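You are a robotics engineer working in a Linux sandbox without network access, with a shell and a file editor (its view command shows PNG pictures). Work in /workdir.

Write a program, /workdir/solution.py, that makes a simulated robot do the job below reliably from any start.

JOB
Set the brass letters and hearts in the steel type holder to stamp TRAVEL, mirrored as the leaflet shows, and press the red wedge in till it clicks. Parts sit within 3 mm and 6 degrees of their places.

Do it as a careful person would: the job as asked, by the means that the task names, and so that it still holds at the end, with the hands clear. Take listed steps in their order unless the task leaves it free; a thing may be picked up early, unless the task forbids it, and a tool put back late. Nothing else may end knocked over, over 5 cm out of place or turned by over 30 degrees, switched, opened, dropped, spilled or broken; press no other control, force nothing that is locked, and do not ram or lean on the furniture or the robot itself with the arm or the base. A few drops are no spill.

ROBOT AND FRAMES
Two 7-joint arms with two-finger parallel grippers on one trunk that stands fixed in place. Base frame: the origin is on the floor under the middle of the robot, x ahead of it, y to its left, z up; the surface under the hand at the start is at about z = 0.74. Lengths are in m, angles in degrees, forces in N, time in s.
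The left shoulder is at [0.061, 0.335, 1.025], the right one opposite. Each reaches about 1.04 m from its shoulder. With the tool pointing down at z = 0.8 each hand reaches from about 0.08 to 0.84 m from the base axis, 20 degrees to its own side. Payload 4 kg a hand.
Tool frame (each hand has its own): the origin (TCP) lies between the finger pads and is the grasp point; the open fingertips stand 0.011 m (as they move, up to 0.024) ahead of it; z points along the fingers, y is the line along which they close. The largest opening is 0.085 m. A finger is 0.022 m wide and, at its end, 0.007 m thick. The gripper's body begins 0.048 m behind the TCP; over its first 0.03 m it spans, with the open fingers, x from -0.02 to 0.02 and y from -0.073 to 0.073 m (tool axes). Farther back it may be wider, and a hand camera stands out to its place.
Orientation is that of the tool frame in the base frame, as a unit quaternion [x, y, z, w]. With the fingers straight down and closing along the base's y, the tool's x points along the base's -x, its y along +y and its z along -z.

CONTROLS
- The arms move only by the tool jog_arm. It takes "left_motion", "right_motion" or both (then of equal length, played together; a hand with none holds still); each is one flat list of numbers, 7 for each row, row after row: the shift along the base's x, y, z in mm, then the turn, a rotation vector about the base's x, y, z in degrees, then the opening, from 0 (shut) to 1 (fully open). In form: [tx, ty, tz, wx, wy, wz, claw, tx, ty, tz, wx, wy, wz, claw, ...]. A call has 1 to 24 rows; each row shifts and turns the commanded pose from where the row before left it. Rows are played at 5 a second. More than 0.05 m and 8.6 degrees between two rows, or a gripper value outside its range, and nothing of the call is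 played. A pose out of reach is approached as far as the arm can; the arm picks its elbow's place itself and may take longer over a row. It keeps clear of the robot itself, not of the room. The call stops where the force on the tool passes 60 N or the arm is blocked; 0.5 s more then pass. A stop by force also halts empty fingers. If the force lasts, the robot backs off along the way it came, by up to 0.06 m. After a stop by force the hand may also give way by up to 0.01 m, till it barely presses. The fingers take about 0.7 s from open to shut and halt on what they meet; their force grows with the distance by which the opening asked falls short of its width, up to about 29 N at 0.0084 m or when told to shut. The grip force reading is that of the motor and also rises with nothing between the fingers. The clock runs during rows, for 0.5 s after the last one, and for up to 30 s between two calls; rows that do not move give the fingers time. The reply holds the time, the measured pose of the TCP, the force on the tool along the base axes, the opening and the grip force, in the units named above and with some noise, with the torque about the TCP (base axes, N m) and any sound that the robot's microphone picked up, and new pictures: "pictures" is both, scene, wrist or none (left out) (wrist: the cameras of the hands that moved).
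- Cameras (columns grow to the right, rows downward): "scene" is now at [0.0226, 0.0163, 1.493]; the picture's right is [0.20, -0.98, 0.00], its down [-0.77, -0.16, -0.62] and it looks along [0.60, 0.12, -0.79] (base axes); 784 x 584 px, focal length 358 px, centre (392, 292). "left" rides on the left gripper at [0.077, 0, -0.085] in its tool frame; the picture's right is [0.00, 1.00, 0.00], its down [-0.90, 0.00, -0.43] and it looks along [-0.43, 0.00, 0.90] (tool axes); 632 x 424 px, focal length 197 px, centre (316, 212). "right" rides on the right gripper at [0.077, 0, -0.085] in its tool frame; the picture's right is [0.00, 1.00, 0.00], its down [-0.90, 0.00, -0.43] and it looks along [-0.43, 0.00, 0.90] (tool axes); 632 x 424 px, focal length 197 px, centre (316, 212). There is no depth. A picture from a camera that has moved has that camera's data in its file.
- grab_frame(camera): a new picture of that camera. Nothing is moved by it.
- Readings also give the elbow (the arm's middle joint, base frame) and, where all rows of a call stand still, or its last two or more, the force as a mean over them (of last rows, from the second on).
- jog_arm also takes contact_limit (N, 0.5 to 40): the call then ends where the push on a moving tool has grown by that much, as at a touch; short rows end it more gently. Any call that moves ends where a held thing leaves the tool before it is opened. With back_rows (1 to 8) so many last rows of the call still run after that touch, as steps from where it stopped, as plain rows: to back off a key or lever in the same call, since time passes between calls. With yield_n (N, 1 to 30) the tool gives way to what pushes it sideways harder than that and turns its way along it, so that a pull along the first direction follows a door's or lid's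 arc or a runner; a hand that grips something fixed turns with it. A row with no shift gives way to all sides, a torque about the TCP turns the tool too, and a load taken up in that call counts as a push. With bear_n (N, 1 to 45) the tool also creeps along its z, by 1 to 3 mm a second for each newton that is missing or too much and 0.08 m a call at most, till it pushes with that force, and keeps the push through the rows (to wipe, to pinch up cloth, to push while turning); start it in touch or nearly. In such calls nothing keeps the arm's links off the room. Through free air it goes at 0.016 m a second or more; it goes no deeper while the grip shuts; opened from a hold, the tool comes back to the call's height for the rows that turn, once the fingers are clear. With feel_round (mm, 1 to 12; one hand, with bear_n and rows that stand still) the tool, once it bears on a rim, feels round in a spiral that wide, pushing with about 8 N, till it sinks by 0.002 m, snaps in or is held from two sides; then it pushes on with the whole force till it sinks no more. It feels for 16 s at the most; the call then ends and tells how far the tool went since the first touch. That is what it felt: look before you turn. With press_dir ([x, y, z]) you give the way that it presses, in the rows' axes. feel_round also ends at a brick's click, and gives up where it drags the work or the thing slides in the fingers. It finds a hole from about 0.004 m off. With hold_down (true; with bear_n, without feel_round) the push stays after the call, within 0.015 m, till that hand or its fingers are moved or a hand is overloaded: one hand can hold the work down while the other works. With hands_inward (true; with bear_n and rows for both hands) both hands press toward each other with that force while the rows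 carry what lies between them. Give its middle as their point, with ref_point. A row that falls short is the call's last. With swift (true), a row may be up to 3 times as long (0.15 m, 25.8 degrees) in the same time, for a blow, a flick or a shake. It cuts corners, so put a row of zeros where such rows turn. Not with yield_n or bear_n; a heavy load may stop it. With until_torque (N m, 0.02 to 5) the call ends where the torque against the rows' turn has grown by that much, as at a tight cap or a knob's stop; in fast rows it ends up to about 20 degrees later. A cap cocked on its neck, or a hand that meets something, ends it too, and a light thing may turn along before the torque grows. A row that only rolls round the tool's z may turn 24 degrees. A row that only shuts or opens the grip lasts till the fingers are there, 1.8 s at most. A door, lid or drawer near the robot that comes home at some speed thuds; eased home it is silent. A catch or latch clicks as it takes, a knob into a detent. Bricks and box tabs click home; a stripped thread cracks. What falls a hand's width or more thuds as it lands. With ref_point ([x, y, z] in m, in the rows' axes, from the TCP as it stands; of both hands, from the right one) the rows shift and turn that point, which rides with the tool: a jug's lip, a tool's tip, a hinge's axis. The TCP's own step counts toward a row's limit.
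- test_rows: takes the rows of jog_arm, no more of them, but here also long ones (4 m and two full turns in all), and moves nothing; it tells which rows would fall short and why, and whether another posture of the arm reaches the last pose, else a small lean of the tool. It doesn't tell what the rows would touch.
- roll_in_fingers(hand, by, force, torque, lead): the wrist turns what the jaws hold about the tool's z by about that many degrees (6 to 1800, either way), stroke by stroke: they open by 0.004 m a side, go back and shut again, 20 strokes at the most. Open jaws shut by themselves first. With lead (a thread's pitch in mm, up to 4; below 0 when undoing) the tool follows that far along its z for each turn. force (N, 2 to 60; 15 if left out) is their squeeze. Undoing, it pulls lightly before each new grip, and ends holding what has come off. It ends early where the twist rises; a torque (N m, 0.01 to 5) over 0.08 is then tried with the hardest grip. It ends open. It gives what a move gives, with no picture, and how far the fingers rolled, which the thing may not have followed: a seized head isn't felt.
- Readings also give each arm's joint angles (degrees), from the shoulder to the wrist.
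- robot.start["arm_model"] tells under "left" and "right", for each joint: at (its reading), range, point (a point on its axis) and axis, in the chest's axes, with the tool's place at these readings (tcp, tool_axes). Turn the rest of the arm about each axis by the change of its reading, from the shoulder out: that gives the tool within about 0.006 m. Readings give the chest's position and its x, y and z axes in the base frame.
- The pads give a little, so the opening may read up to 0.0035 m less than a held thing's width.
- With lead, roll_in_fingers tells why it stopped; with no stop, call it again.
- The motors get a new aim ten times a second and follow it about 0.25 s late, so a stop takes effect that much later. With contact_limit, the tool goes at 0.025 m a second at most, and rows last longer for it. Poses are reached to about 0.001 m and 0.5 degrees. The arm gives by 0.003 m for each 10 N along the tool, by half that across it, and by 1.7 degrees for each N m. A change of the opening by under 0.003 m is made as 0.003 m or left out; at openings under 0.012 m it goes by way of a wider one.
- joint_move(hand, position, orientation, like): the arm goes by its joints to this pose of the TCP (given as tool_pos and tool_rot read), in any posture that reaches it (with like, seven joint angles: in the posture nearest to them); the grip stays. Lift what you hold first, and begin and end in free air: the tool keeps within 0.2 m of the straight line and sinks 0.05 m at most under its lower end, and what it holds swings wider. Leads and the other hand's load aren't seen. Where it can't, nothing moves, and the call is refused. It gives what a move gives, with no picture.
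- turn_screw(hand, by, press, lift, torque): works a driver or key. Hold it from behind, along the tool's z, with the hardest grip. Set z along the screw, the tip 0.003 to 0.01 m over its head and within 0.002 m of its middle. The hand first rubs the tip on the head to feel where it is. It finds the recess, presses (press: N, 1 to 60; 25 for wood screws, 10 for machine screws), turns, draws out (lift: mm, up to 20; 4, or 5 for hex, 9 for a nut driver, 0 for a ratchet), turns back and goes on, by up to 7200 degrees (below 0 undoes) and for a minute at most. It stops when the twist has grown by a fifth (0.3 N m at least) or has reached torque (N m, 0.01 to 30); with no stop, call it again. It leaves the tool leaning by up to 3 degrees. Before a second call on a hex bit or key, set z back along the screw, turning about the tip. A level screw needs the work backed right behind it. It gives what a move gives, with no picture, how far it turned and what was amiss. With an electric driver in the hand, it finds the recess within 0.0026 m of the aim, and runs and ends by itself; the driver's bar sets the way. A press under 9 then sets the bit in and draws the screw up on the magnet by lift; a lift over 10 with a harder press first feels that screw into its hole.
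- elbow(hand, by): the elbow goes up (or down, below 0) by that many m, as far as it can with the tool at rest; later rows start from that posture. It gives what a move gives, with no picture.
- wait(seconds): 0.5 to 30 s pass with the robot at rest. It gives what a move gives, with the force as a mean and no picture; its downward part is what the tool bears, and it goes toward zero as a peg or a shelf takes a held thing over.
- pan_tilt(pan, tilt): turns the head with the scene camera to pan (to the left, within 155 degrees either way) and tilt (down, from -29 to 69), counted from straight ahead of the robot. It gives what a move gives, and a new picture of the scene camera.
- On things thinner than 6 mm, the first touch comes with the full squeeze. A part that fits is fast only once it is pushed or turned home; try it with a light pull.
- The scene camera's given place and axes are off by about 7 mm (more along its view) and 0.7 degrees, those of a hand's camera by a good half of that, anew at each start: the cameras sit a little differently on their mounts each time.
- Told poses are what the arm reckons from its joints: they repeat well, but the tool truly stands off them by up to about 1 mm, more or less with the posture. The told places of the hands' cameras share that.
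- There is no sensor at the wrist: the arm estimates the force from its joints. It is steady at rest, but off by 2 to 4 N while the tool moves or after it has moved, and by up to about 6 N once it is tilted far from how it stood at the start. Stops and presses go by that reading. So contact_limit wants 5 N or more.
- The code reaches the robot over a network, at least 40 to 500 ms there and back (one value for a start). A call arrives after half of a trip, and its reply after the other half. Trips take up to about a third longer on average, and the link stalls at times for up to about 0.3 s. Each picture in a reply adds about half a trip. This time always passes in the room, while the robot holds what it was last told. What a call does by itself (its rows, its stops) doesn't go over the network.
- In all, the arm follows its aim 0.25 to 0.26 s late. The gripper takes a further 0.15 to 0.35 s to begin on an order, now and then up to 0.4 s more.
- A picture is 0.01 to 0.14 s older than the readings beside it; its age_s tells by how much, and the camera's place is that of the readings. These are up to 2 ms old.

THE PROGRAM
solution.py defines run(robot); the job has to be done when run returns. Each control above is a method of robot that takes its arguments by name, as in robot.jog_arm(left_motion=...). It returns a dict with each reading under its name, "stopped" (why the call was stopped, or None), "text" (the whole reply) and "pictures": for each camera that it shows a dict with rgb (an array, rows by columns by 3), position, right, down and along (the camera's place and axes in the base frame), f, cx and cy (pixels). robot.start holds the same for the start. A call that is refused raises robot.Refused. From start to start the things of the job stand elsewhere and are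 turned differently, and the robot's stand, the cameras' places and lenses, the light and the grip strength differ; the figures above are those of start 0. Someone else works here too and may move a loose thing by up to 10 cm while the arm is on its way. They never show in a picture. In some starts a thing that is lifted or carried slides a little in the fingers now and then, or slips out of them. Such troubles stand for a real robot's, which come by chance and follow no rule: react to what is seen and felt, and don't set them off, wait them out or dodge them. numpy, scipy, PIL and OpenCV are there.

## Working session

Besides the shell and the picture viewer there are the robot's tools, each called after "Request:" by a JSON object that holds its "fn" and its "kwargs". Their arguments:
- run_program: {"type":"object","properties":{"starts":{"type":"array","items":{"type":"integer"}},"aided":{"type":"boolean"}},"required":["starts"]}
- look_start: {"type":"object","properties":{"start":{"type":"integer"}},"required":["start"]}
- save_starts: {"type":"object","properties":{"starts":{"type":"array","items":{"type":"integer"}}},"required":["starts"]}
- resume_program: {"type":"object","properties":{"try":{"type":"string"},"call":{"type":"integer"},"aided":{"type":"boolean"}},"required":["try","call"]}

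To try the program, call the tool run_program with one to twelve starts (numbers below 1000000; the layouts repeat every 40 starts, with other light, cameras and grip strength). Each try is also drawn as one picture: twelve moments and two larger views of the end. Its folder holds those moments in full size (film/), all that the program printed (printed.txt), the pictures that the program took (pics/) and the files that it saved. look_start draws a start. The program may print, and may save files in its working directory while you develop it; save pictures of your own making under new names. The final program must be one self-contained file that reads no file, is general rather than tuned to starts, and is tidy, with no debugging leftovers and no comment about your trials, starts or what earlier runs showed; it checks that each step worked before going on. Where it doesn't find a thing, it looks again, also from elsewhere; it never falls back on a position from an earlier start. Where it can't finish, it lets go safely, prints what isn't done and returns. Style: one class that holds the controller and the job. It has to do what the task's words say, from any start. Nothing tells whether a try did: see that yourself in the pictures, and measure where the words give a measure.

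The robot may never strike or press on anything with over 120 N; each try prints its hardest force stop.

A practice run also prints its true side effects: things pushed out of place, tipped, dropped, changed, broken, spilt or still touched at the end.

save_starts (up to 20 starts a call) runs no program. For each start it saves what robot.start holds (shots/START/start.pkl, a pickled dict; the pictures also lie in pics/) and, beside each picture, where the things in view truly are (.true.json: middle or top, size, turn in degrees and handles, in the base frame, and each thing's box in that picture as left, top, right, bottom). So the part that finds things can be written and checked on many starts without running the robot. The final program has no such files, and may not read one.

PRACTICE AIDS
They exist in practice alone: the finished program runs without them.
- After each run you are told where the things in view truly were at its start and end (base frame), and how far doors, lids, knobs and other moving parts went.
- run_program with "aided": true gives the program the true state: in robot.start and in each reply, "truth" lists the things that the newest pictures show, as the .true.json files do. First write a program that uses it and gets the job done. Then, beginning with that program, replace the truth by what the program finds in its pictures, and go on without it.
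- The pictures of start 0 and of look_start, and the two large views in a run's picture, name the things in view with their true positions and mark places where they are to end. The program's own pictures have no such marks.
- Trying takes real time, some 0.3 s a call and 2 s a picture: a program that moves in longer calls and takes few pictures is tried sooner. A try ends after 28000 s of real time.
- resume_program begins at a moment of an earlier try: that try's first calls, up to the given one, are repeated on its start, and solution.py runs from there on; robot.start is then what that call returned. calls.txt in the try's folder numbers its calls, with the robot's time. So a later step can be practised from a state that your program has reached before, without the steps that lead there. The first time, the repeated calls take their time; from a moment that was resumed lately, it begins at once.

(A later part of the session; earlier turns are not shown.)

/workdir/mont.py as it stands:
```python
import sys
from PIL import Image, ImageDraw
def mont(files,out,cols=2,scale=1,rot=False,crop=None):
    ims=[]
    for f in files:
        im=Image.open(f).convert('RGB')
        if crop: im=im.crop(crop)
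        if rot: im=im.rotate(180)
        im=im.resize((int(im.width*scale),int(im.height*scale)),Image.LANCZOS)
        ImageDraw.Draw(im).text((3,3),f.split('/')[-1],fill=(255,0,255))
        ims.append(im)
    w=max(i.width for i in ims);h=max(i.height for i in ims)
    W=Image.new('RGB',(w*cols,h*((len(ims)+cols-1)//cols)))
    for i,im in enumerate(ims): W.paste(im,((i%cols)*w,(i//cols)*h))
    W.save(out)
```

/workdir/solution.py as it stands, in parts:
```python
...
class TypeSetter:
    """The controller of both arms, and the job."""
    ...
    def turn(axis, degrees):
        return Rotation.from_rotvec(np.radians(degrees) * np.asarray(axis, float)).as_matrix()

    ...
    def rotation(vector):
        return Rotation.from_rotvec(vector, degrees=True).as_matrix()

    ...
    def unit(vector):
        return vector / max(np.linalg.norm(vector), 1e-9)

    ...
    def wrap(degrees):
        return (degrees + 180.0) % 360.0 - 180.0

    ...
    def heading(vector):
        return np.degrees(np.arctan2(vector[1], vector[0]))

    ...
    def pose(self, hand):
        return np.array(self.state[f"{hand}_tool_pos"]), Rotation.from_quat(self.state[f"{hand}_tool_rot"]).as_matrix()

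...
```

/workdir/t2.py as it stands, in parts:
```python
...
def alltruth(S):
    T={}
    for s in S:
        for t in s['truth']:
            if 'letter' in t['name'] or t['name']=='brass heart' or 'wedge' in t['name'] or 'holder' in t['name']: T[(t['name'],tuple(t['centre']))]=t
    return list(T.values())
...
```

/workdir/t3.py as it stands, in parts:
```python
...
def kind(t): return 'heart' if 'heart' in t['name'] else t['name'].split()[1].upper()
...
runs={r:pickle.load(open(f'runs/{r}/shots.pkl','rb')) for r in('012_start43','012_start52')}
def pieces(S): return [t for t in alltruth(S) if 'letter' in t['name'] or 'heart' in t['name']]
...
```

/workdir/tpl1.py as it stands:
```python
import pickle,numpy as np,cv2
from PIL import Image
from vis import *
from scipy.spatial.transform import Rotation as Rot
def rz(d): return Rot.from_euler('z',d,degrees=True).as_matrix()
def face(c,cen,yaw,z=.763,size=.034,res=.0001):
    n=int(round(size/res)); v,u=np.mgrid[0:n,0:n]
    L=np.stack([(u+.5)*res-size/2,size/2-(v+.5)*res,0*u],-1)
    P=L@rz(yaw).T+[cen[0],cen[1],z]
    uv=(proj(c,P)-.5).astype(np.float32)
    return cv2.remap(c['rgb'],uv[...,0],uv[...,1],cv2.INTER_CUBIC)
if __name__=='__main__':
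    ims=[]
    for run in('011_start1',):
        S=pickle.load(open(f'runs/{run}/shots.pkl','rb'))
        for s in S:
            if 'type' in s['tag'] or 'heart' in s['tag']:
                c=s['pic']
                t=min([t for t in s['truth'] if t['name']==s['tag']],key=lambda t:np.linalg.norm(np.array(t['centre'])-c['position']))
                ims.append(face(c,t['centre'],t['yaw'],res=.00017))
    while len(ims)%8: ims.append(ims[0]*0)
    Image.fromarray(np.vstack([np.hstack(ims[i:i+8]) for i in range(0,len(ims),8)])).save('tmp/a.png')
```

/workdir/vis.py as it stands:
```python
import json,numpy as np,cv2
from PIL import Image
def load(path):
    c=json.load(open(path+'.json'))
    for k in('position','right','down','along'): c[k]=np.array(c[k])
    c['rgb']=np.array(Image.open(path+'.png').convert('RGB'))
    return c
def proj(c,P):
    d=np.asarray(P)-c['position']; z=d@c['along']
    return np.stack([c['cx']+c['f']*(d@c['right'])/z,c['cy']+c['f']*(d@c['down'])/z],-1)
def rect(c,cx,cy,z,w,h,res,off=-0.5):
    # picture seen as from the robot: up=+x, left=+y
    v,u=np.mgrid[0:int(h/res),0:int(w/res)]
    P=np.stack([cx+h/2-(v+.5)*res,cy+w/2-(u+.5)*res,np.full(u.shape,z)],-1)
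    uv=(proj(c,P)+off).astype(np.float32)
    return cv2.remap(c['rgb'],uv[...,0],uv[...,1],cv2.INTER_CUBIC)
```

View /workdir/tmp/a.png

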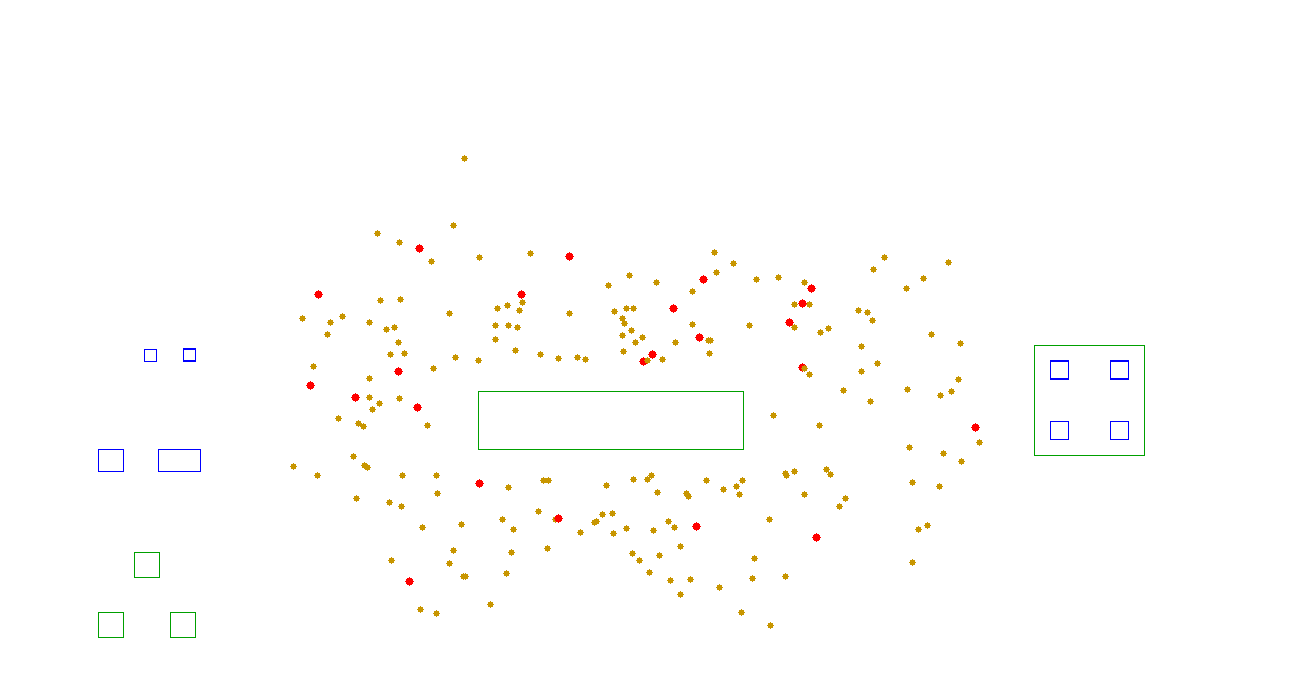

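View /workdir/tmp/b.png

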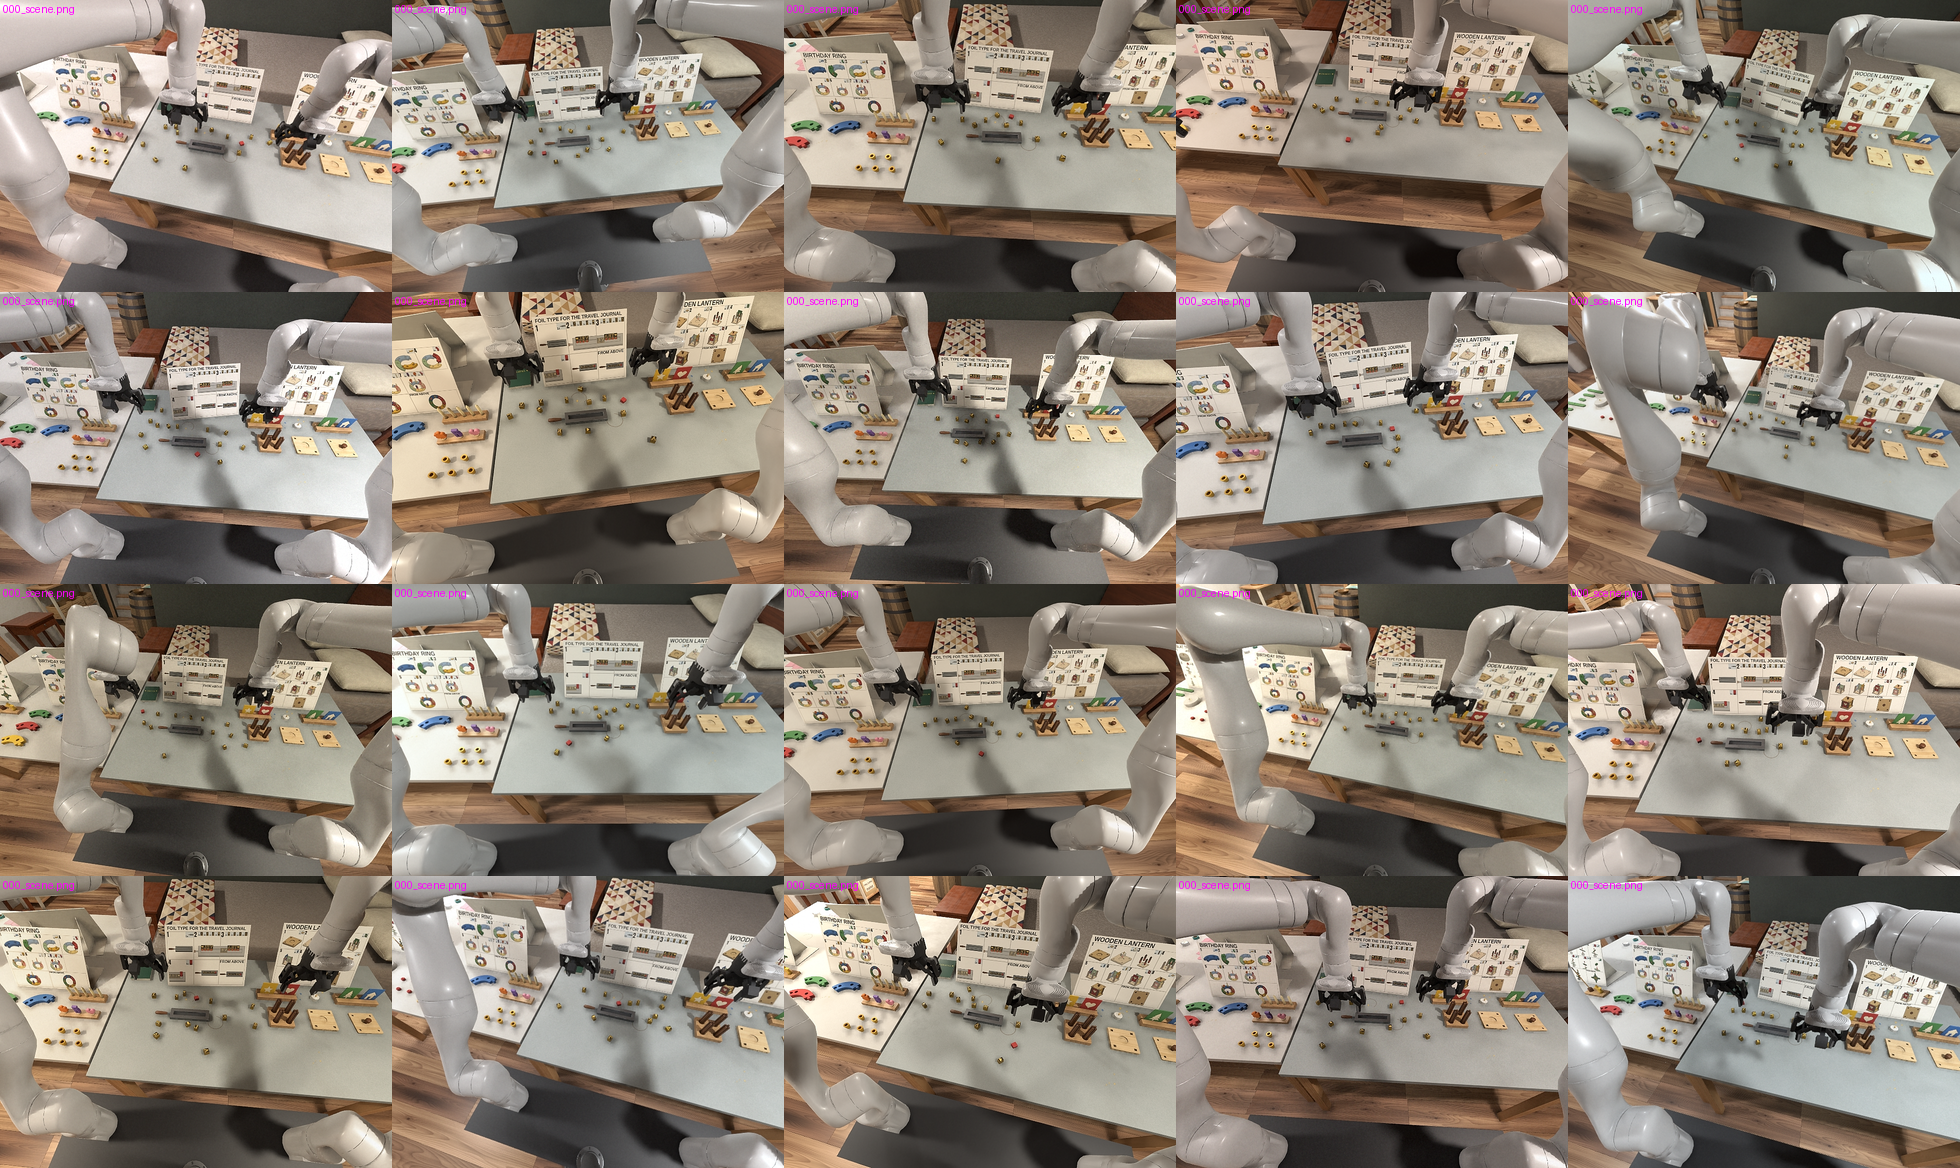

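```bash
cd /workdir; cat > mkglyph.py <<'E'
import pickle,textwrap,numpy as np
P=pickle.load(open('tmp/polys.pkl','rb'))
P['P']=[np.round(p*[.95,.985]).astype(int) for p in P['P']]
W=dict(heart=15.3,L=16.7,E=16.6,V=20.3,A=20.2,R=18.3,T=16.2,F=15.6,K=19.6,P=15.9,Y=19.8)
out=['','# Each type: its width in mm, and the outlines of its mirrored sign in tenths of a mm from the middle of its face.','TYPES = {']
for k,w in W.items():
    s=' / '.join(' '.join(f'{x},{y}' for x,y in p) for p in P[k])
    head=f'    "{k}": ({w}, '
    L=textwrap.wrap(s,120-len(head)-5,break_on_hyphens=False)
    for i,l in enumerate(L): out.append((head if i==0 else ' '*len(head))+'"'+l+(' "' if i<len(L)-1 else '"),'))
out.append('}')
open('src/20_types.py','w').write('\n'.join(out)+'\n')
E
python mkglyph.py; head -12 src/20_types.py
cat > src/10_head.py <<'E'
"""Sets the brass type for TRAVEL in the steel holder and locks it with the red wedge.

Lengths are in metres and angles in degrees. A pose is a pair (position, rotation matrix) in the base frame.
A part's own axes: x along the line of type (away from the handle), y from its nick to its back, z out of its face.
The holder has the axes of a part that is set in it, and its origin on the table under the middle of the channel.
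"""
import itertools
from types import SimpleNamespace

import cv2
import numpy as np
from scipy import ndimage
from scipy.optimize import least_squares, minimize
from scipy.spatial.transform import Rotation

MM = 0.001
UP = np.array([0.0, 0.0, 1.0])
CORNERS = np.array(list(itertools.product((-0.5, 0.5), repeat=3)))

HANDS = ("left", "right")
POINTING_DOWN = np.diag([-1.0, 1.0, -1.0])
FULL_GAP = 85 * MM
FINGER_REACH = 23.5 * MM
FINGER_HALF_WIDTH = 11 * MM
CAMERA_MOUNT = np.array([77.0, 0.0, -85.0]) * MM
FREE_ROWS = 232  # the rows of a hand's picture in which the gripper never shows

TABLE = 0.74
HOLDER_SIZE = np.array([187.5, 57.5, 18.2]) * MM
HANDLE_SIZE = np.array([77.0, 20.0, 19.0]) * MM
CHANNEL_MOUTH = np.array([157.8, 23.8]) * MM
CHANNEL_LENGTH = 156 * MM
CHANNEL_FLOOR = 8 * MM
TYPE_DEPTH = 22 * MM
TYPE_HEIGHT = 23 * MM
WEDGE_SIZE = np.array([16.0, 22.0, 21.0]) * MM
WEDGE_TIP = 13 * MM
WEDGE_TAPER = 6 * MM

# The line as the leaflet shows it, from the handle's end on.
LINE = ("heart", "L", "E", "V", "A", "R", "T", "heart")
E
cat > src/40_vision.py <<'E'

    # ---------------------------------------------------------------- pictures

    def develop(self, camera, picture):
        """A picture with its camera's corrected place, its colours balanced on the table, and colour masks."""
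        rgb = picture["rgb"].astype(np.float32)
        view = SimpleNamespace(camera=camera, focal=picture["f"], centre=np.array([picture["cx"], picture["cy"]]) - 0.5,
                               told=(np.array(picture["position"]),
                                     np.array([picture[name] for name in ("right", "down", "along")]).T),
                               rows=len(rgb) if camera == "scene" else FREE_ROWS)
        self.place_camera(view, self.mount[camera])
        sample = rgb[:view.rows:4, ::4].reshape(-1, 3) + 1
        sample = sample[sample.sum(1) > np.median(sample.sum(1))]
        view.rgb = rgb / np.median(sample / sample.mean(1, keepdims=True), axis=0).astype(np.float32)
        red, green, blue = cv2.split(cv2.GaussianBlur(view.rgb, (0, 0), 0.7))
        view.gold = red + green - 1.2 * blue
        view.shade = np.log(red + green + blue + 30)
        view.redness = (red - green) / (red + green + 20)
        view.brassiness = (green - blue) / (green + blue + 15) - 0.6 * np.maximum(view.redness - 0.15, 0)
        return view

    def place_camera(self, view, mount):
        position, axes = view.told
        view.position, view.axes = position + axes @ mount[:3] * MM, axes @ self.rotation(mount[3:])

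    @staticmethod
    def project(view, points):
        local = (points - view.position) @ view.axes
        return view.centre + view.focal * local[..., :2] / np.maximum(local[..., 2:], 1e-3)

    @staticmethod
    def cast(view, pixels, height):
        """The points at a height that show at these pixels."""
        flat = (np.asarray(pixels, float) - view.centre) / view.focal
        rays = np.concatenate([flat, np.ones_like(flat[..., :1])], -1) @ view.axes.T
        return view.position + rays * (height - view.position[2]) / np.minimum(rays[..., 2:], -0.05)

    def in_sight(self, view, points, margin=2):
        pixels = self.project(view, points)
        return np.all((pixels > margin) & (pixels < np.array([view.rgb.shape[1], view.rows]) - 1 - margin), -1)

    @staticmethod
    def lattice(pose, half, step):
        """Points in the xy plane of a pose, as an array with y down its rows and x along its columns."""
        x, y = (step * np.arange(-round(extent / step), round(extent / step) + 1) for extent in half)
        return pose[0] + x[None, :, None] * pose[1][:, 0] + y[:, None, None] * pose[1][:, 1]

    def flatten(self, view, image, points):
        pixels = self.project(view, points).astype(np.float32)
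        return cv2.remap(image.astype(np.float32), pixels, None, cv2.INTER_LINEAR, borderMode=cv2.BORDER_REPLICATE)

    def blobs(self, view, mask):
        """The patches of a mask that are large enough for a part, each with its outline and place on the table."""
        found = []
        mask = cv2.morphologyEx(mask[:view.rows].astype(np.uint8), cv2.MORPH_CLOSE, np.ones((3, 3), np.uint8))
        for outline in cv2.findContours(mask, cv2.RETR_EXTERNAL, cv2.CHAIN_APPROX_SIMPLE)[0]:
            hull = cv2.convexHull(outline)[:, 0]
            centre = self.cast(view, (hull.min(0) + hull.max(0)) / 2, self.table + TYPE_HEIGHT / 2)
            ray = centre - view.position
            scale = (ray @ view.axes[:, 2]) ** 3 / np.linalg.norm(ray) / view.focal ** 2
            size = np.sqrt(max(scale, 0) * (cv2.contourArea(hull) + cv2.arcLength(hull, True) / 2))
            if size > 11 * MM:
                whole = hull.min() > 0 and np.all(hull.max(0) < np.array(mask.shape[::-1]) - 1)
                found.append(SimpleNamespace(hull=hull, centre=centre, size=size, whole=whole))
        return found

    # ---------------------------------------------------------------- reading the types

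    @staticmethod
    def size_of(kind):
        if kind == "wedge":
            return WEDGE_SIZE
        return np.array([TYPES[kind][0] * MM, TYPE_DEPTH, TYPE_HEIGHT])

    def sign(self, kind, points, blur):
        """The brightness of a type's sign at points of its face."""
        if kind not in self.signs:
            outlines = [np.array([pair.split(",") for pair in text.split()], np.int32) + 150
                        for text in TYPES[kind][1].split("/")]
            self.signs[kind] = cv2.resize(cv2.fillPoly(np.zeros((300, 300), np.float32), outlines, 1.0),
                                          (100, 100), interpolation=cv2.INTER_AREA)
        image = cv2.GaussianBlur(self.signs[kind], (0, 0), blur / (0.3 * MM))
        return ndimage.map_coordinates(image, (points[:, 1::-1].T / (0.1 * MM) + 149) / 3, order=1)

    def make_stencils(self):
        """Every sign at every turn, on a disc of points a millimetre apart, ready for correlation."""
        square = self.lattice((np.zeros(3), np.eye(3)), (12 * MM, 12 * MM), MM)
        disc = np.linalg.norm(square, axis=-1) < 12.3 * MM
        turns = np.arange(0, 360, 7.5)
        turned = np.array([square[disc] @ self.turn(UP, angle) for angle in turns])
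        windows = np.all(np.abs(turned[..., :2]) < (7.2 * MM, 9.8 * MM), -1).astype(np.float32)
        signs = np.array([self.sign(kind, turned.reshape(-1, 3), 0.8 * MM).reshape(windows.shape) for kind in TYPES])
        signs = (signs - (signs * windows).sum(-1, keepdims=True) / windows.sum(-1, keepdims=True)) * windows
        signs /= np.linalg.norm(signs, axis=-1, keepdims=True)
        return SimpleNamespace(disc=disc, turns=turns, windows=windows, signs=signs.reshape(-1, disc.sum()))

    def fit_face(self, view, kind, face, slack):
        """Moves the pose of a face till its sign lies on the picture. slack: how far it may go, in mm and degrees."""
        points = self.lattice((np.zeros(3), np.eye(3)), self.size_of(kind)[:2] / 2 - 1.1 * MM, 0.5 * MM).reshape(-1, 3)
        wanted = self.sign(kind, points, 0.85 * ((face[0] - view.position) @ view.axes[:, 2]) / view.focal)
        wanted = self.unit(wanted - wanted.mean())
        slack = np.asarray(slack, float)

        def moved(free):
            change = np.zeros(6)
            change[slack > 0] = free
            return face[0] + face[1] @ change[:3] * MM, face[1] @ self.rotation(change[3:])

        def misfit(free):
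            centre, axes = moved(free)
            seen = ndimage.map_coordinates(view.gold, self.project(view, centre + points @ axes.T).T[::-1], float, 1)
            return np.append(self.unit(seen - seen.mean()) - wanted, 0.03 * free / slack[slack > 0])

        fit = least_squares(misfit, np.zeros(np.count_nonzero(slack)), method="lm", x_scale=1.0, ftol=1e-4, max_nfev=60)
        centre, axes = moved(fit.x)
        return SimpleNamespace(kind=kind, centre=centre - axes[:, 2] * TYPE_HEIGHT / 2, axes=axes,
                               match=1 - np.sum(fit.fun[:len(points)] ** 2) / 2)

    def read_plane(self, view, plane, half, slack):
        """The types whose faces show in a plane, within half of its origin."""
        stencils = self.stencils
        points = self.lattice(plane, np.asarray(half) + 12 * MM, MM)
        gold = cv2.GaussianBlur(self.flatten(view, view.gold, points), (0, 0), 0.5)
        brass = ndimage.maximum_filter(self.flatten(view, view.brassiness, points) > 0.2, 9)
        inside = ndimage.minimum_filter(brass & self.in_sight(view, points), 11)[12:-12, 12:-12]
        spots = points[12:-12, 12:-12][inside]
        patches = np.lib.stride_tricks.sliding_window_view(gold, stencils.disc.shape)[inside][:, stencils.disc]
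        patches = patches - patches.mean(1, keepdims=True)
        count = stencils.windows.sum(1)
        spread = patches ** 2 @ stencils.windows.T - (patches @ stencils.windows.T) ** 2 / count
        scores = (patches @ stencils.signs.T).reshape(len(spots), len(TYPES), len(stencils.turns))
        scores /= np.sqrt(np.maximum(spread, 0) + 60 * count)[:, None]
        found = []
        best = scores.max(2)
        while best.size and best.max() > 0.62:
            near = np.linalg.norm(spots - spots[best.max(1).argmax()], axis=1) < 5 * MM
            fits = []
            for index in np.argsort(-best[near].max(0))[:3]:
                spot = np.where(near, best[:, index], -1).argmax()
                axes = plane[1] @ self.turn(UP, stencils.turns[scores[spot, index].argmax()])
                fits.append(self.fit_face(view, list(TYPES)[index], (spots[spot], axes), slack))
            fits.sort(key=lambda fit: -fit.match)
            part = fits[0]
            rim = part.centre + (CORNERS[1::2] * self.size_of(part.kind)) @ part.axes.T
            sure = part.match > 0.8 and 1 - fits[1].match > 1.4 * (1 - part.match) and self.in_sight(view, rim).all()
            if sure:
                found.append(part)
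            best[np.linalg.norm(spots - rim.mean(0), axis=1) < 13 * MM if sure else near] = 0
            best[near] = 0
        return found

    def read_types(self, view, floor, slack=(9, 9, 0, 0, 0, 30)):
        """The upright types in a hand's picture that stand at the height floor."""
        found = []
        for blob in self.blobs(view, view.brassiness > 0.2):
            outline = self.cast(view, blob.hull, floor + TYPE_HEIGHT)
            low, high = outline.min(0), outline.max(0)
            ray = (low + high) / 2 - view.position
            if np.linalg.norm(ray) < 0.3 and self.unit(ray)[2] < -0.55 and blob.size < 0.09:
                for part in self.read_plane(view, ((low + high) / 2, np.eye(3)), (high - low)[:2] / 2, slack):
                    if all(np.linalg.norm(part.centre - other.centre) > 10 * MM for other in found):
                        found.append(part)
        return found
E
cat > build.py <<'E'
import glob,sys
def source(): return ''.join(open(f).read() for f in sorted(glob.glob('/workdir/src/*.py')))
def module():
    import types; m=types.ModuleType('sol'); s=source(); open('/workdir/tmp/sol.py','w').write(s); exec(compile(s,'/workdir/tmp/sol.py','exec'),m.__dict__); return m
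def bare(m):
    import numpy as np
    b=m.TypeSetter.__new__(m.TypeSetter); b.mount={k:np.zeros(6) for k in('left','right','scene')}; b.table=.74; b.signs={}; b.stencils=b.make_stencils(); return b
if __name__=='__main__':
    s=source()
    for f in sys.argv[1:]: s+=open(f).read()
    open('/workdir/solution.py','w').write(s); compile(s,'s','exec'); print(len(s.splitlines()),'lines')
E
cat > t6.py <<'E'
import build,pickle,numpy as np,time
from t3 import runs,pieces,kind
m=build.module(); b=build.bare(m)
cal=pickle.load(open('tmp/tpl.pkl','rb'))[2]
for usecal in(1,0):
  E=[];bad=0;miss=[];t0=time.time();n=0
  for r,S in runs.items():
    P=pieces(S)
    for s in S[1:]:
        b.mount[s['hand']]=cal[r,s['hand']]*usecal; v=b.develop(s['hand'],s['pic']); n+=1
        F=b.read_types(v,.74,(9,9,0 if usecal else 20,0,0,30))
        for p in F:
            t=min(P,key=lambda t:np.linalg.norm(p.centre-t['centre'])); e=(p.centre-t['centre']+[0,0,.0005])*1e3; ye=b.wrap(b.heading(p.axes[:,0])-t['yaw'])
            if kind(t)!=p.kind or abs(ye)>6 or np.linalg.norm(e)>(2 if usecal else 20): print('BAD',r,s['tag'],p.kind,kind(t),e.round(1),ye,p.match)
            E.append([*e,ye,p.match])
        for t in P:
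            top=np.array(t['centre'])+[0,0,.011]; ray=top-v.position
            if b.in_sight(v,top,25) and np.linalg.norm(ray)<.28 and b.unit(ray)[2]<-.6 and not any(np.linalg.norm(p.centre-t['centre'])<.02 for p in F): miss.append((kind(t),round(np.linalg.norm(ray),2),round(b.unit(ray)[2],2)))
  E=np.array(E); print(len(E),'std',E.std(0).round(2),'mean',E.mean(0).round(2),'match pct',np.percentile(E[:,4],[0,10,50]).round(2),'s/pic',(time.time()-t0)/n); print('miss',[(a,float(c),float(d)) for a,c,d in miss])
E
python t6.py
```

```text
# Each type: its width in mm, and the outlines of its mirrored sign in tenths of a mm from the middle of its face.
TYPES = {
    "heart": (15.3, "-46,52 -58,42 -62,32 -62,12 -50,-6 0,-54 54,0 62,14 62,32 50,48 34,54 14,50 0,34 -22,54"),
    "L": (16.7, "-12,81 -16,75 -14,69 8,65 14,58 12,-62 4,-67 -18,-67 -36,-62 -48,-46 -54,-26 -66,-22 -70,-25 "
                "-66,-78 -64,-81 66,-81 70,-71 46,-63 42,-57 42,56 48,65 66,68 68,78 66,81"),
    "E": (16.6, "-54,80 -59,40 -55,32 -45,34 -37,55 -25,65 15,66 13,7 -8,7 -18,16 -26,35 -35,33 -35,-32 -23,-32 "
                "-21,-19 -13,-8 13,-6 16,-53 14,-63 6,-68 -29,-66 -37,-62 -47,-49 -55,-26 -67,-23 -69,-33 -65,-78 "
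                "-60,-81 66,-80 69,-77 66,-69 49,-65 42,-57 41,38 44,63 65,68 68,78 65,81"),
    "V": (20.3, "-86,80 -88,72 -72,64 -60,54 -6,-78 -2,-82 6,-80 14,-68 66,60 72,66 84,68 88,78 84,82 16,82 12,78 "
                "16,68 30,66 34,58 0,-26 -8,-36 -42,52 -36,64 -18,70 -18,78 -22,82"),
    "A": (20.2, "-4,81 -64,-58 -72,-65 -84,-66 -86,-77 -82,-80 -18,-80 -16,-70 -34,-61 -32,-49 -24,-28 18,-26 34,-28 "
BAD 012_start52 cal L E [-5.3  0.5  0. ] 179.18176019699217 0.8097348298617242
BAD 012_start52 cal K K [0.4 2.1 0. ] -0.7849534012261756 0.9313824853737224
BAD 012_start52 cal T T [0.  2.1 0. ] 0.4333564816323019 0.9636957971754655
114 std [ 0.62  0.74  0.   16.71  0.03] mean [-0.06  0.16  0.    1.67  0.97] match pct [0.81 0.94 0.98] s/pic 0.15814223205834105
miss [('E', 0.25, -0.84), ('A', 0.17, -0.75), ('K', 0.19, -0.79), ('K', 0.11, -0.78), ('E', 0.14, -0.63), ('K', 0.2, -0.82), ('P', 0.14, -0.67)]
BAD 012_start43 cal heart Y [-22.7  20.3 -65.1] -41.96469595400413 0.8563868559934134
BAD 012_start43 cal heart A [-38.2   7.7  47.1] 63.768290474169106 0.8201171008987894
BAD 012_start43 cal heart A [  72.4  -20.1 -117.1] 53.757633904298416 0.9085662664250704
BAD 012_start43 cal heart A [  86.    -7.1 -129.1] -48.903963875588715 0.9026346537446525
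BAD 012_start43 letter l type heart Y [ 54.8  11.3 -67.2] -131.40957428208867 0.8957692268705505
BAD 012_start43 cal heart A [ 14.3  -6.3 -31.1] -86.42772227868677 0.8254432310220761
BAD 012_start52 cal L E [  4.6  -1.1 -10.7] 179.56013100932398 0.8190952203005772
BAD 012_start52 cal heart heart [ -4.1   4.1 -43.6] -71.85978267335213 0.8152148310780821
BAD 012_start52 cal heart F [  78.3  -41.1 -162.7] 73.73323722625565 0.8870048505418335
BAD 012_start52 cal heart E [  6.3   5.4 -53.6] 90.84940344975502 0.8106975270704313
124 std [14.1   5.8  24.76 26.48  0.04] mean [ 1.85 -0.36 -2.64  0.57  0.96] match pct [0.81 0.92 0.98] s/pic 0.24168700920908073
miss [('E', 0.26, -0.85), ('A', 0.17, -0.76), ('P', 0.1, -0.91), ('K', 0.2, -0.81), ('K', 0.14, -0.66), ('K', 0.12, -0.81), ('E', 0.14, -0.66), ('heart', 0.15, -0.87), ('K', 0.2, -0.81)]
```

```bash
cd /workdir; cat > t7.py <<'E'
import build,pickle,numpy as np,time,cv2
from PIL import Image
from t3 import runs,pieces,kind
m=build.module(); b=build.bare(m)
cal=pickle.load(open('tmp/tpl.pkl','rb'))[2]
ims=[]
for r,S in runs.items():
    P=pieces(S)
    for s in S[1:]:
        b.mount[s['hand']]=cal[r,s['hand']]; v=b.develop(s['hand'],s['pic'])
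        F=b.read_types(v,.74)
        for t in P:
            top=np.array(t['centre'])+[0,0,.011]; ray=top-v.position
            if b.in_sight(v,top,18) and np.linalg.norm(ray)<.28 and b.unit(ray)[2]<-.6 and not any(np.linalg.norm(p.centre-t['centre'])<.003 and p.match>.9 for p in F):
                L=b.lattice((top,np.eye(3)),(.025,.025),.0004)[::-1]
                p=b.fit_face(v,kind(t),(top,b.turn(m.UP,t['yaw'])),(9,9,0,0,0,30)); print(kind(t),round(p.match,2),b.project(v,top).round())
                ims.append(np.vstack([np.clip(b.flatten(v,v.rgb,L),0,255),np.repeat(b.flatten(v,v.brassiness>.2,L)[...,None]*255,3,2),np.repeat(np.clip(b.flatten(v,v.gold,L)[...,None]*.7,0,255),3,2)]))
Image.fromarray(np.hstack(ims).astype(np.uint8)).save('tmp/a.png')
E
python t7.py
```

```text
E 0.88 [172.  31.]
A 0.94 [151. 209.]
K 0.88 [520. 176.]
A 0.92 [495. 144.]
P 0.95 [532.  22.]
P 0.78 [183.  22.]
K 0.96 [453. 178.]
K 0.96 [114.  56.]
E 0.95 [35. 98.]
heart 0.98 [21. 86.]
heart 0.98 [428.  21.]
K 0.97 [443. 169.]
P 0.93 [604.  40.]
```

View /workdir/tmp/a.png

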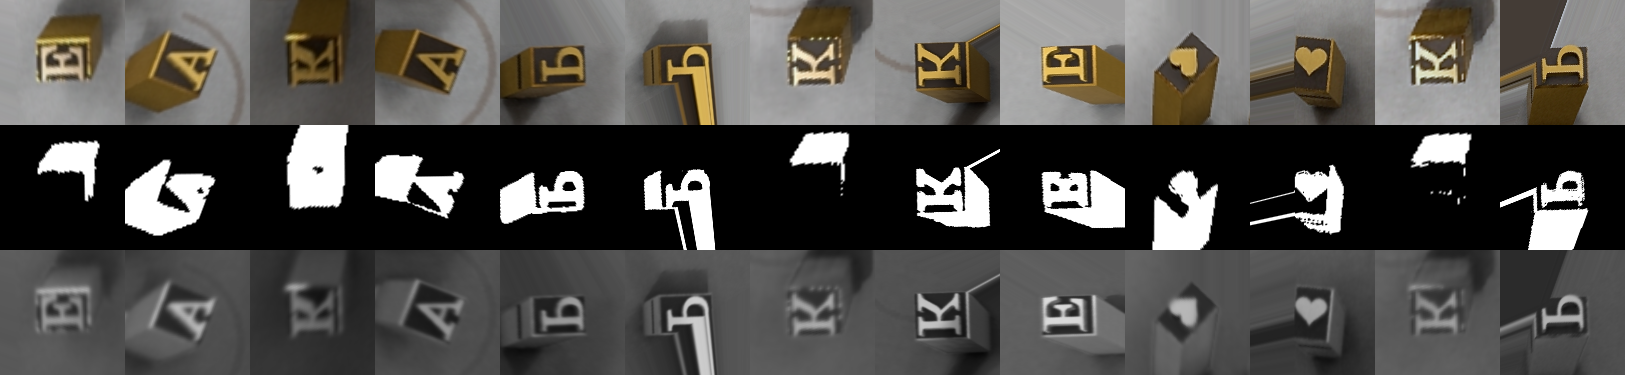

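```bash
cd /workdir; python - <<'E'
s=open('src/40_vision.py').read()
i=s.index('    def read_plane(')
s=s[:i]+'''    def read_plane(self, view, plane, half, slack=(9, 9, 0, 0, 0, 30)):
        """The types whose faces show in the xy plane of a pose, within half of its origin."""
        stencils = self.stencils
        points = self.lattice(plane, np.asarray(half) + 12 * MM, MM)
        gold = cv2.GaussianBlur(self.flatten(view, view.gold, points), (0, 0), 0.5)
        inside = ndimage.minimum_filter(self.in_sight(view, points), 15)[12:-12, 12:-12]
        spots = points[12:-12, 12:-12][inside]
        patches = np.lib.stride_tricks.sliding_window_view(gold, stencils.disc.shape)[inside][:, stencils.disc]
        patches = patches - patches.mean(1, keepdims=True)
        count = stencils.windows.sum(1)
        spread = patches ** 2 @ stencils.windows.T - (patches @ stencils.windows.T) ** 2 / count
        scores = (patches @ stencils.signs.T).reshape(len(spots), len(TYPES), len(stencils.turns))
        scores /= np.sqrt(np.maximum(spread, 0) + 100 * count)[:, None]
        found = []
        best = scores.max(2)
        while best.size and best.max() > 0.7:
            distances = np.linalg.norm(spots - spots[best.max(1).argmax()], axis=1)
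            near = distances < 6 * MM
            fits = []
            for index in np.argsort(-best[near].max(0))[:3]:
                spot = np.where(near, best[:, index], -1).argmax()
                axes = plane[1] @ self.turn(UP, stencils.turns[scores[spot, index].argmax()])
                fits.append(self.fit_face(view, list(TYPES)[index], (spots[spot], axes), slack))
            part, rival = sorted(fits, key=lambda fit: -fit.match)[:2]
            rim = part.centre + (CORNERS[1::2] * self.size_of(part.kind)) @ part.axes.T
            if part.match > 0.85 and 1 - rival.match > 1.5 * (1 - part.match) and self.in_sight(view, rim).all():
                found.append(part)
                near = distances < 12 * MM
            best[near] = 0
        return found

    def readable(self, view, point):
        ray = point - view.position
        return np.linalg.norm(ray) < 0.28 and self.unit(ray)[2] < -0.58 and self.in_sight(view, point)

    def read_types(self, view, leads=()):
        """The types that stand upright on the table in a hand's picture: at brass patches, and at the leads."""
        areas = []
        for blob in self.blobs(view, view.brassiness > BRASS):
            outline = self.cast(view, blob.hull, self.table + TYPE_HEIGHT)
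            if blob.size < 0.08:
                areas.append(((outline.min(0) + outline.max(0)) / 2, np.ptp(outline, axis=0)[:2] / 2 + 10 * MM))
        areas += [(np.array([*lead[:2], self.table + TYPE_HEIGHT]), (14 * MM, 14 * MM)) for lead in leads]
        found = []
        for middle, half in areas:
            known = half[0] < 15 * MM and any(np.linalg.norm((part.centre - middle)[:2]) < 14 * MM for part in found)
            if self.readable(view, middle) and not known:
                found += self.read_plane(view, (middle, np.eye(3)), half)
        found.sort(key=lambda part: -part.match)
        return [part for index, part in enumerate(found)
                if all(np.linalg.norm(part.centre - better.centre) > 14 * MM for better in found[:index])]

    # ---------------------------------------------------------------- outlines

    def shape_of(self, kind):
        """The corners of a part in its own axes."""
        corners = CORNERS * self.size_of(kind)
        if kind != "wedge":
            return corners
        return np.vstack([corners[1::2], corners[::2] + WEDGE_TAPER * UP, corners[::2] * (WEDGE_TIP / WEDGE_SIZE[0], 1, 1)])

    def outline(self, view, kind, near):
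        """The outline, to a fraction of a pixel, of the red or brass patch that lies nearest to a point."""
        colour, level = (view.redness, RED) if kind == "wedge" else (view.brassiness, BRASS)
        blobs = [blob for blob in self.blobs(view, colour > level) if blob.whole and blob.size < 45 * MM]
        blob = min(blobs, key=lambda blob: np.linalg.norm(blob.centre - near), default=None)
        if blob is None or np.linalg.norm((blob.centre - near)[:2]) > 22 * MM:
            return None
        low, high = np.maximum(blob.hull.min(0) - 3, 0), blob.hull.max(0) + 4
        own = cv2.dilate(cv2.fillConvexPoly(np.zeros((high - low)[::-1], np.float32), blob.hull - low, 1.0), None)
        patch = colour[low[1]:high[1], low[0]:high[0]]
        patch = cv2.resize(patch * own[:patch.shape[0], :patch.shape[1]], None, fx=4, fy=4)
        return (cv2.convexHull(cv2.findNonZero((patch > level).astype(np.uint8)))[:, 0] - 1.5) / 4 + low

    def fit_outline(self, sights, kind, centre, axes):
        """Slides and turns a part on the level till it fills its outline in each (view, outline)."""
        angles = np.linspace(0, 2 * np.pi, 40, endpoint=False)
        directions = np.array([np.cos(angles), np.sin(angles)])
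        reaches = [(outline @ directions).max(0) for _, outline in sights]
        shape = self.shape_of(kind) @ axes.T

        def misfit(change):
            corners = centre + np.array([*change[:2], 0]) * MM + shape @ self.turn(UP, change[2]).T
            return np.concatenate([(self.project(view, corners) @ directions).max(0) - reach + change[3]
                                   for (view, _), reach in zip(sights, reaches)] + [change[3:] * 2])

        fit = least_squares(misfit, np.zeros(4), loss="soft_l1", ftol=1e-4)
        return SimpleNamespace(kind=kind, centre=centre + np.array([*fit.x[:2], 0]) * MM,
                               axes=self.turn(UP, fit.x[2]) @ axes, misfit=np.sqrt(2 * fit.cost / len(fit.fun)))

    def resting_fits(self, sights, kind, centre, floor):
        """Every way that a part can rest at the height floor, fitted to its outlines, the best first."""
        fits = []
        rests = [np.eye(3), self.turn((0, 1, 0), 90), self.turn((1, 0, 0), 90)]
        rests += [self.turn((1, 0, 0), 180)] if kind == "wedge" else []
        for rest in rests:
            start = np.array([*centre[:2], floor - (self.shape_of(kind) @ rest[2]).min()])
            turns = range(0, 360 if kind == "wedge" and abs(rest[2, 2]) < 0.5 else 180, 45)
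            fits += [self.fit_outline(sights, kind, start, self.turn(UP, angle) @ rest) for angle in turns]
        return sorted(fits, key=lambda fit: fit.misfit)

    # ---------------------------------------------------------------- the holder

    def fit_holder(self, view, guess, reach):
        """The holder's pose from the edges of its top, searched within reach of a guess, and how clear they are."""
        step = 0.5 * MM
        rim = np.array([*guess[0][:2], self.table + HOLDER_SIZE[2]])
        points = self.lattice((rim, guess[1]), HOLDER_SIZE[:2] / 2 + reach + 12 * MM, step)
        shade = self.flatten(view, view.shade, points)
        coloured = self.flatten(view, (view.brassiness > BRASS) | (view.redness > RED), points) > 0
        usable = ndimage.minimum_filter(self.in_sight(view, points) & ~coloured, 7)
        maps = []
        for across in (0, 1):
            slope = np.abs(ndimage.gaussian_filter(shade, (5, 0.6) if across == 0 else (0.6, 5), (across, 1 - across)))
            maps.append(np.sqrt(np.minimum(slope, 0.12) + 0.002) * usable)
            maps[-1] -= usable * maps[-1].sum() / max(usable.sum(), 1)
        edges = [[], []]
        for half in (HOLDER_SIZE[:2] / 2, CHANNEL_MOUTH / 2):
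            for across, side in itertools.product((0, 1), (-1, 1)):
                spacing = (0.7 * MM, 2 * MM)[across]
                for along in np.arange(2 * MM - half[1 - across], half[1 - across] - 2 * MM, spacing):
                    edges[across].append((side * half[0], along, 0) if across == 0 else (along, side * half[1], 0))
        middle = (np.array(shade.shape) - 1) / 2

        def read(images, shifts, angle):
            return sum(ndimage.map_coordinates(image, np.moveaxis(
                middle + ((edge @ self.turn(UP, angle).T)[:, :2] + shifts[:, None])[..., ::-1] / step, -1, 0),
                float, 1).sum(1) for image, edge in zip(images, edges))

        shifts = self.lattice((np.zeros(3), np.eye(3)), (reach, reach), MM).reshape(-1, 3)[:, :2]
        angles = np.arange(-round(reach / (3 * MM)), round(reach / (3 * MM)) + 1)
        scores = np.array([read(maps, shifts, angle) for angle in angles])
        turn, shift = np.unravel_index(scores.argmax(), scores.shape)
        start = np.array([*shifts[shift] / MM, angles[turn]])
        best = minimize(lambda change: -read(maps, change[None, :2] * MM, change[2])[0], start, method="Nelder-Mead",
                        options={"initial_simplex": start + np.vstack([np.zeros(3), 0.5 * np.eye(3)]), "xatol": 0.02})
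        seen = read([usable.astype(float)] * 2, best.x[None, :2] * MM, best.x[2])[0]
        origin = np.array([*rim[:2], self.table]) + guess[1][:, :2] @ best.x[:2] * MM
        return (origin, self.turn(UP, best.x[2]) @ guess[1]), -best.fun / max(seen, 120)
'''
open('src/40_vision.py','w').write(s)
s=open('src/10_head.py').read()
s=s.replace("\nTABLE = 0.74","BRASS = 0.2  # the levels of brassiness and redness at which a part begins\nRED = 0.3\n\nTABLE = 0.74")
open('src/10_head.py','w').write(s)
E
sed -i 's/F=b.read_types(v,.74,(9,9,0 if usecal else 20,0,0,30))/F=b.read_types(v)/' t6.py; python t6.py
cat > t8.py <<'E'
import build,pickle,numpy as np,time,cv2
from PIL import Image
from t3 import runs,pieces,kind,alltruth
m=build.module(); b=build.bare(m)
cal=pickle.load(open('tmp/tpl.pkl','rb'))[2]
rng=np.random.default_rng(0)
for r,S in runs.items():
    W=[t for t in alltruth(S) if 'wedge' in t['name']][0]; H=np.array([t for t in alltruth(S) if 'steel' in t['name']][0]['centre'])-[0,.0385,0]
    sights=[]
    for s in S[1:]:
        b.mount[s['hand']]=cal[r,s['hand']]; v=b.develop(s['hand'],s['pic'])
        c=np.array(W['centre']); ray=c-v.position
        o=b.outline(v,'wedge',c)
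        if o is not None and np.linalg.norm(ray)<.3:
            t0=time.time(); F=b.resting_fits([(v,o)],'wedge',c,.74); sights.append((v,o))
            f=F[0]; riv=[g for g in F if g.axes[:,2]@f.axes[:,2]<.9 or abs(g.axes[:,0]@f.axes[:,0])<.9][0]
            print('wedge d %.2f steep %.2f'%(np.linalg.norm(ray),b.unit(ray)[2]),((f.centre-c)*1e3).round(1),f.axes[:,2].round(2),round(f.misfit,2),'rival',riv.axes[:,2].round(1),round(riv.misfit,2),round(time.time()-t0,1))
        if s['tag']=='cal':
            t0=time.time(); g=(H+[*rng.uniform(-.012,.012,2),0],b.turn(m.UP,-90+rng.uniform(-3,3)))
            p,q=b.fit_holder(v,g,.018); p2,q2=b.fit_holder(v,p,.004)
            _,q3=b.fit_holder(v,(H+[.04,.03,0],g[1]),.018)
            print('holder',s['hand'],((p2[0]-H)*1e3).round(2)[:2],round(b.heading(p2[1][:,0])+90,2),round(q,3),round(q2,3),'false',round(q3,3),round(time.time()-t0,1))
    F=b.resting_fits(sights,'wedge',c,.74); f=F[0];riv=[g for g in F if g.axes[:,2]@f.axes[:,2]<.9 or abs(g.axes[:,0]@f.axes[:,0])<.9][0]
    print('ALL',W['yaw'],f.axes[:,2].round(2),f.misfit,riv.axes[:,2].round(2),riv.misfit)
E
python t8.py
```

```text
BAD 012_start52 cal K K [0.4 2.1 0. ] -0.7849534012261756 0.9313824853737224
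BAD 012_start52 cal T T [0.  2.1 0. ] 0.4333564816323019 0.9636957971754655
115 std [0.38 0.74 0.   0.54 0.02] mean [-0.01  0.15  0.    0.08  0.97] match pct [0.88 0.94 0.98] s/pic 0.09924617566560444
miss [('A', 0.17, -0.75), ('K', 0.11, -0.78), ('E', 0.14, -0.63), ('P', 0.14, -0.67)]
104 std [3.55 4.21 0.   0.64 0.03] mean [ 0.35  0.01  0.   -0.07  0.95] match pct [0.85 0.92 0.96] s/pic 0.11870665299265008
miss [('A', 0.23, -0.87), ('A', 0.17, -0.76), ('A', 0.09, -1.0), ('A', 0.12, -0.8), ('P', 0.1, -0.91), ('A', 0.24, -0.86), ('E', 0.09, -1.0), ('E', 0.09, -1.0), ('K', 0.14, -0.66), ('T', 0.09, -1.0), ('T', 0.09, -1.0), ('K', 0.12, -0.81), ('E', 0.14, -0.66), ('F', 0.09, -1.0), ('V', 0.13, -0.71), ('heart', 0.15, -0.87)]
holder left [ 0.37 -0.72] -0.07 0.117 0.112 false 0.034 1.2
holder left [-0.28 -0.67] -0.32 0.155 0.146 false 0.076 1.6
holder left [0.22 3.49] 0.26 0.172 0.162 false 0.066 1.9
holder left [ 0.39 -1.31] -0.07 0.149 0.145 false 0.064 1.7
holder left [ 0.94 -0.22] -0.05 0.178 0.169 false 0.071 1.4
holder left [0.37 0.55] 0.15 0.126 0.119 false 0.054 1.1
holder left [ 1.000e-02 -1.416e+01] -0.35 0.135 0.126 false 0.071 1.2
wedge d 0.13 steep -0.79 [-0.2 -0.5  0. ] [0.99 0.11 0.  ] 0.84 rival [ 0.1 -1.   0. ] 0.98 0.1
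wedge d 0.11 steep -0.92 [-0.6  0.1  0. ] [0.99 0.13 0.  ] 0.76 rival [-0.1  1.   0. ] 0.84 0.1
holder right [ 0.78 -0.93] 0.36 0.122 0.115 false 0.041 2.0
holder right [ 0.03 -0.79] -0.28 0.162 0.156 false 0.1 1.7
holder right [ 0.77 -0.2 ] -0.1 0.171 0.165 false 0.071 1.4
holder right [ 1.07 -0.58] -0.0 0.165 0.153 false 0.081 1.4
holder right [1.5  0.21] -0.09 0.202 0.194 false 0.065 2.3
holder right [ 0.81 -1.45] -0.19 0.143 0.137 false 0.071 2.0
holder right [ 0.29 -1.47] 0.25 0.175 0.164 false 0.079 1.9
ALL -173.0 [0.99 0.12 0.  ] 0.8469064609319203 [ 0.1 -1.   0. ] 1.0929375299554411
holder left [0.37 0.97] -0.02 0.159 0.15 false 0.037 1.6
holder left [-0.32  1.25] -0.27 0.178 0.17 false 0.088 1.6
holder left [0.11 1.04] -0.32 0.185 0.179 false 0.072 1.3
holder left [0.45 1.2 ] 0.15 0.155 0.154 false 0.056 1.2
wedge d 0.26 steep -0.69 [0.3 2.2 0. ] [0.76 0.65 0.  ] 0.57 rival [-0.6  0.8  0. ] 0.89 0.1
holder left [0.56 1.49] -0.17 0.191 0.183 false 0.068 1.7
holder left [0.39 1.73] 0.6 0.151 0.143 false 0.054 1.3
holder left [  0.64 -12.43] 0.59 0.143 0.134 false 0.071 1.2
wedge d 0.29 steep -0.81 [-1.6  1.9  3. ] [0.78 0.62 0.  ] 0.5 rival [0.8 0.6 0. ] 0.53 0.1
holder right [-0.52 -0.3 ] 0.23 0.112 0.104 false 0.051 1.3
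holder right [-0.89 -0.2 ] -0.3 0.149 0.146 false 0.049 1.5
holder right [-0.67  1.05] 0.49 0.179 0.171 false 0.073 1.8
holder right [-0.48  1.41] 0.39 0.172 0.161 false 0.087 1.4
wedge d 0.22 steep -0.80 [-0.3 -0.1  0. ] [0.77 0.64 0.  ] 0.56 rival [-0.6  0.8  0. ] 0.83 0.1
holder right [0.07 0.64] 0.02 0.193 0.185 false 0.058 1.4
holder right [-0.49  1.16] 0.18 0.148 0.14 false 0.066 1.7
holder right [-0.2  -0.46] 0.01 0.184 0.176 false 0.081 1.2
wedge d 0.20 steep -0.54 [-0.1  0.5  0. ] [0.8 0.6 0. ] 0.63 rival [-0.8 -0.6  0. ] 0.97 0.1
ALL -141.0 [0.79 0.62 0.  ] 0.8419799646087497 [-0.8  -0.59  0.  ] 1.0625495519877755
```

```bash
cd /workdir; cat > t9.py <<'E'
import build,pickle,numpy as np,time,cv2
from PIL import Image
from t3 import runs,pieces,kind,alltruth
m=build.module(); b=build.bare(m)
cal=pickle.load(open('tmp/tpl.pkl','rb'))[2]
ims=[]
for r,S in runs.items():
    W=[t for t in alltruth(S) if 'wedge' in t['name']][0]
    for s in S[1:]:
        b.mount[s['hand']]=cal[r,s['hand']]; v=b.develop(s['hand'],s['pic'])
        c=np.array(W['centre']); ray=c-v.position
        o=b.outline(v,'wedge',c)
        if o is not None and np.linalg.norm(ray)<.23:
            f=b.resting_fits([(v,o)],'wedge',c,.74)[0]
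            u=b.project(v,c).round().astype(int)-50; K=5
            pad=lambda a:cv2.copyMakeBorder(a,60,60,60,60,cv2.BORDER_CONSTANT)[u[1]+60:u[1]+160,u[0]+60:u[0]+160]
            im=cv2.resize(np.clip(pad(v.rgb)*1.3,0,255).astype(np.uint8),None,fx=K,fy=K,interpolation=cv2.INTER_NEAREST)
            cv2.polylines(im,[np.int32((o-u+.5)*K)],True,(0,255,0))
            for p in b.project(v,f.centre+b.shape_of('wedge')@f.axes.T): cv2.circle(im,tuple(np.int32((p-u+.5)*K).tolist()),2,(0,0,255),-1)
            ims.append(im); print(np.percentile(pad(v.redness)[pad(v.redness)>.3],[20,50,80]))
Image.fromarray(np.hstack(ims)).save('tmp/a.png')
E
python t9.py; python -c "
from mont import mont
import glob
print(glob.glob('runs/007_start1/pics/16*.png'))
mont(sorted(glob.glob('runs/007_start1/pics/16[25]*.png')),'tmp/b.png',cols=2,scale=1.5,rot=True)"
```

```text
[0.32284945 0.34508881 0.3932853 ]
[0.3811252  0.40367277 0.41209587]
[0.35609866 0.37506439 0.38956499]
[0.35628951 0.3682106  0.38242638]
['runs/007_start1/pics/162_left.png', 'runs/007_start1/pics/167_left.png', 'runs/007_start1/pics/165_left.png']
```

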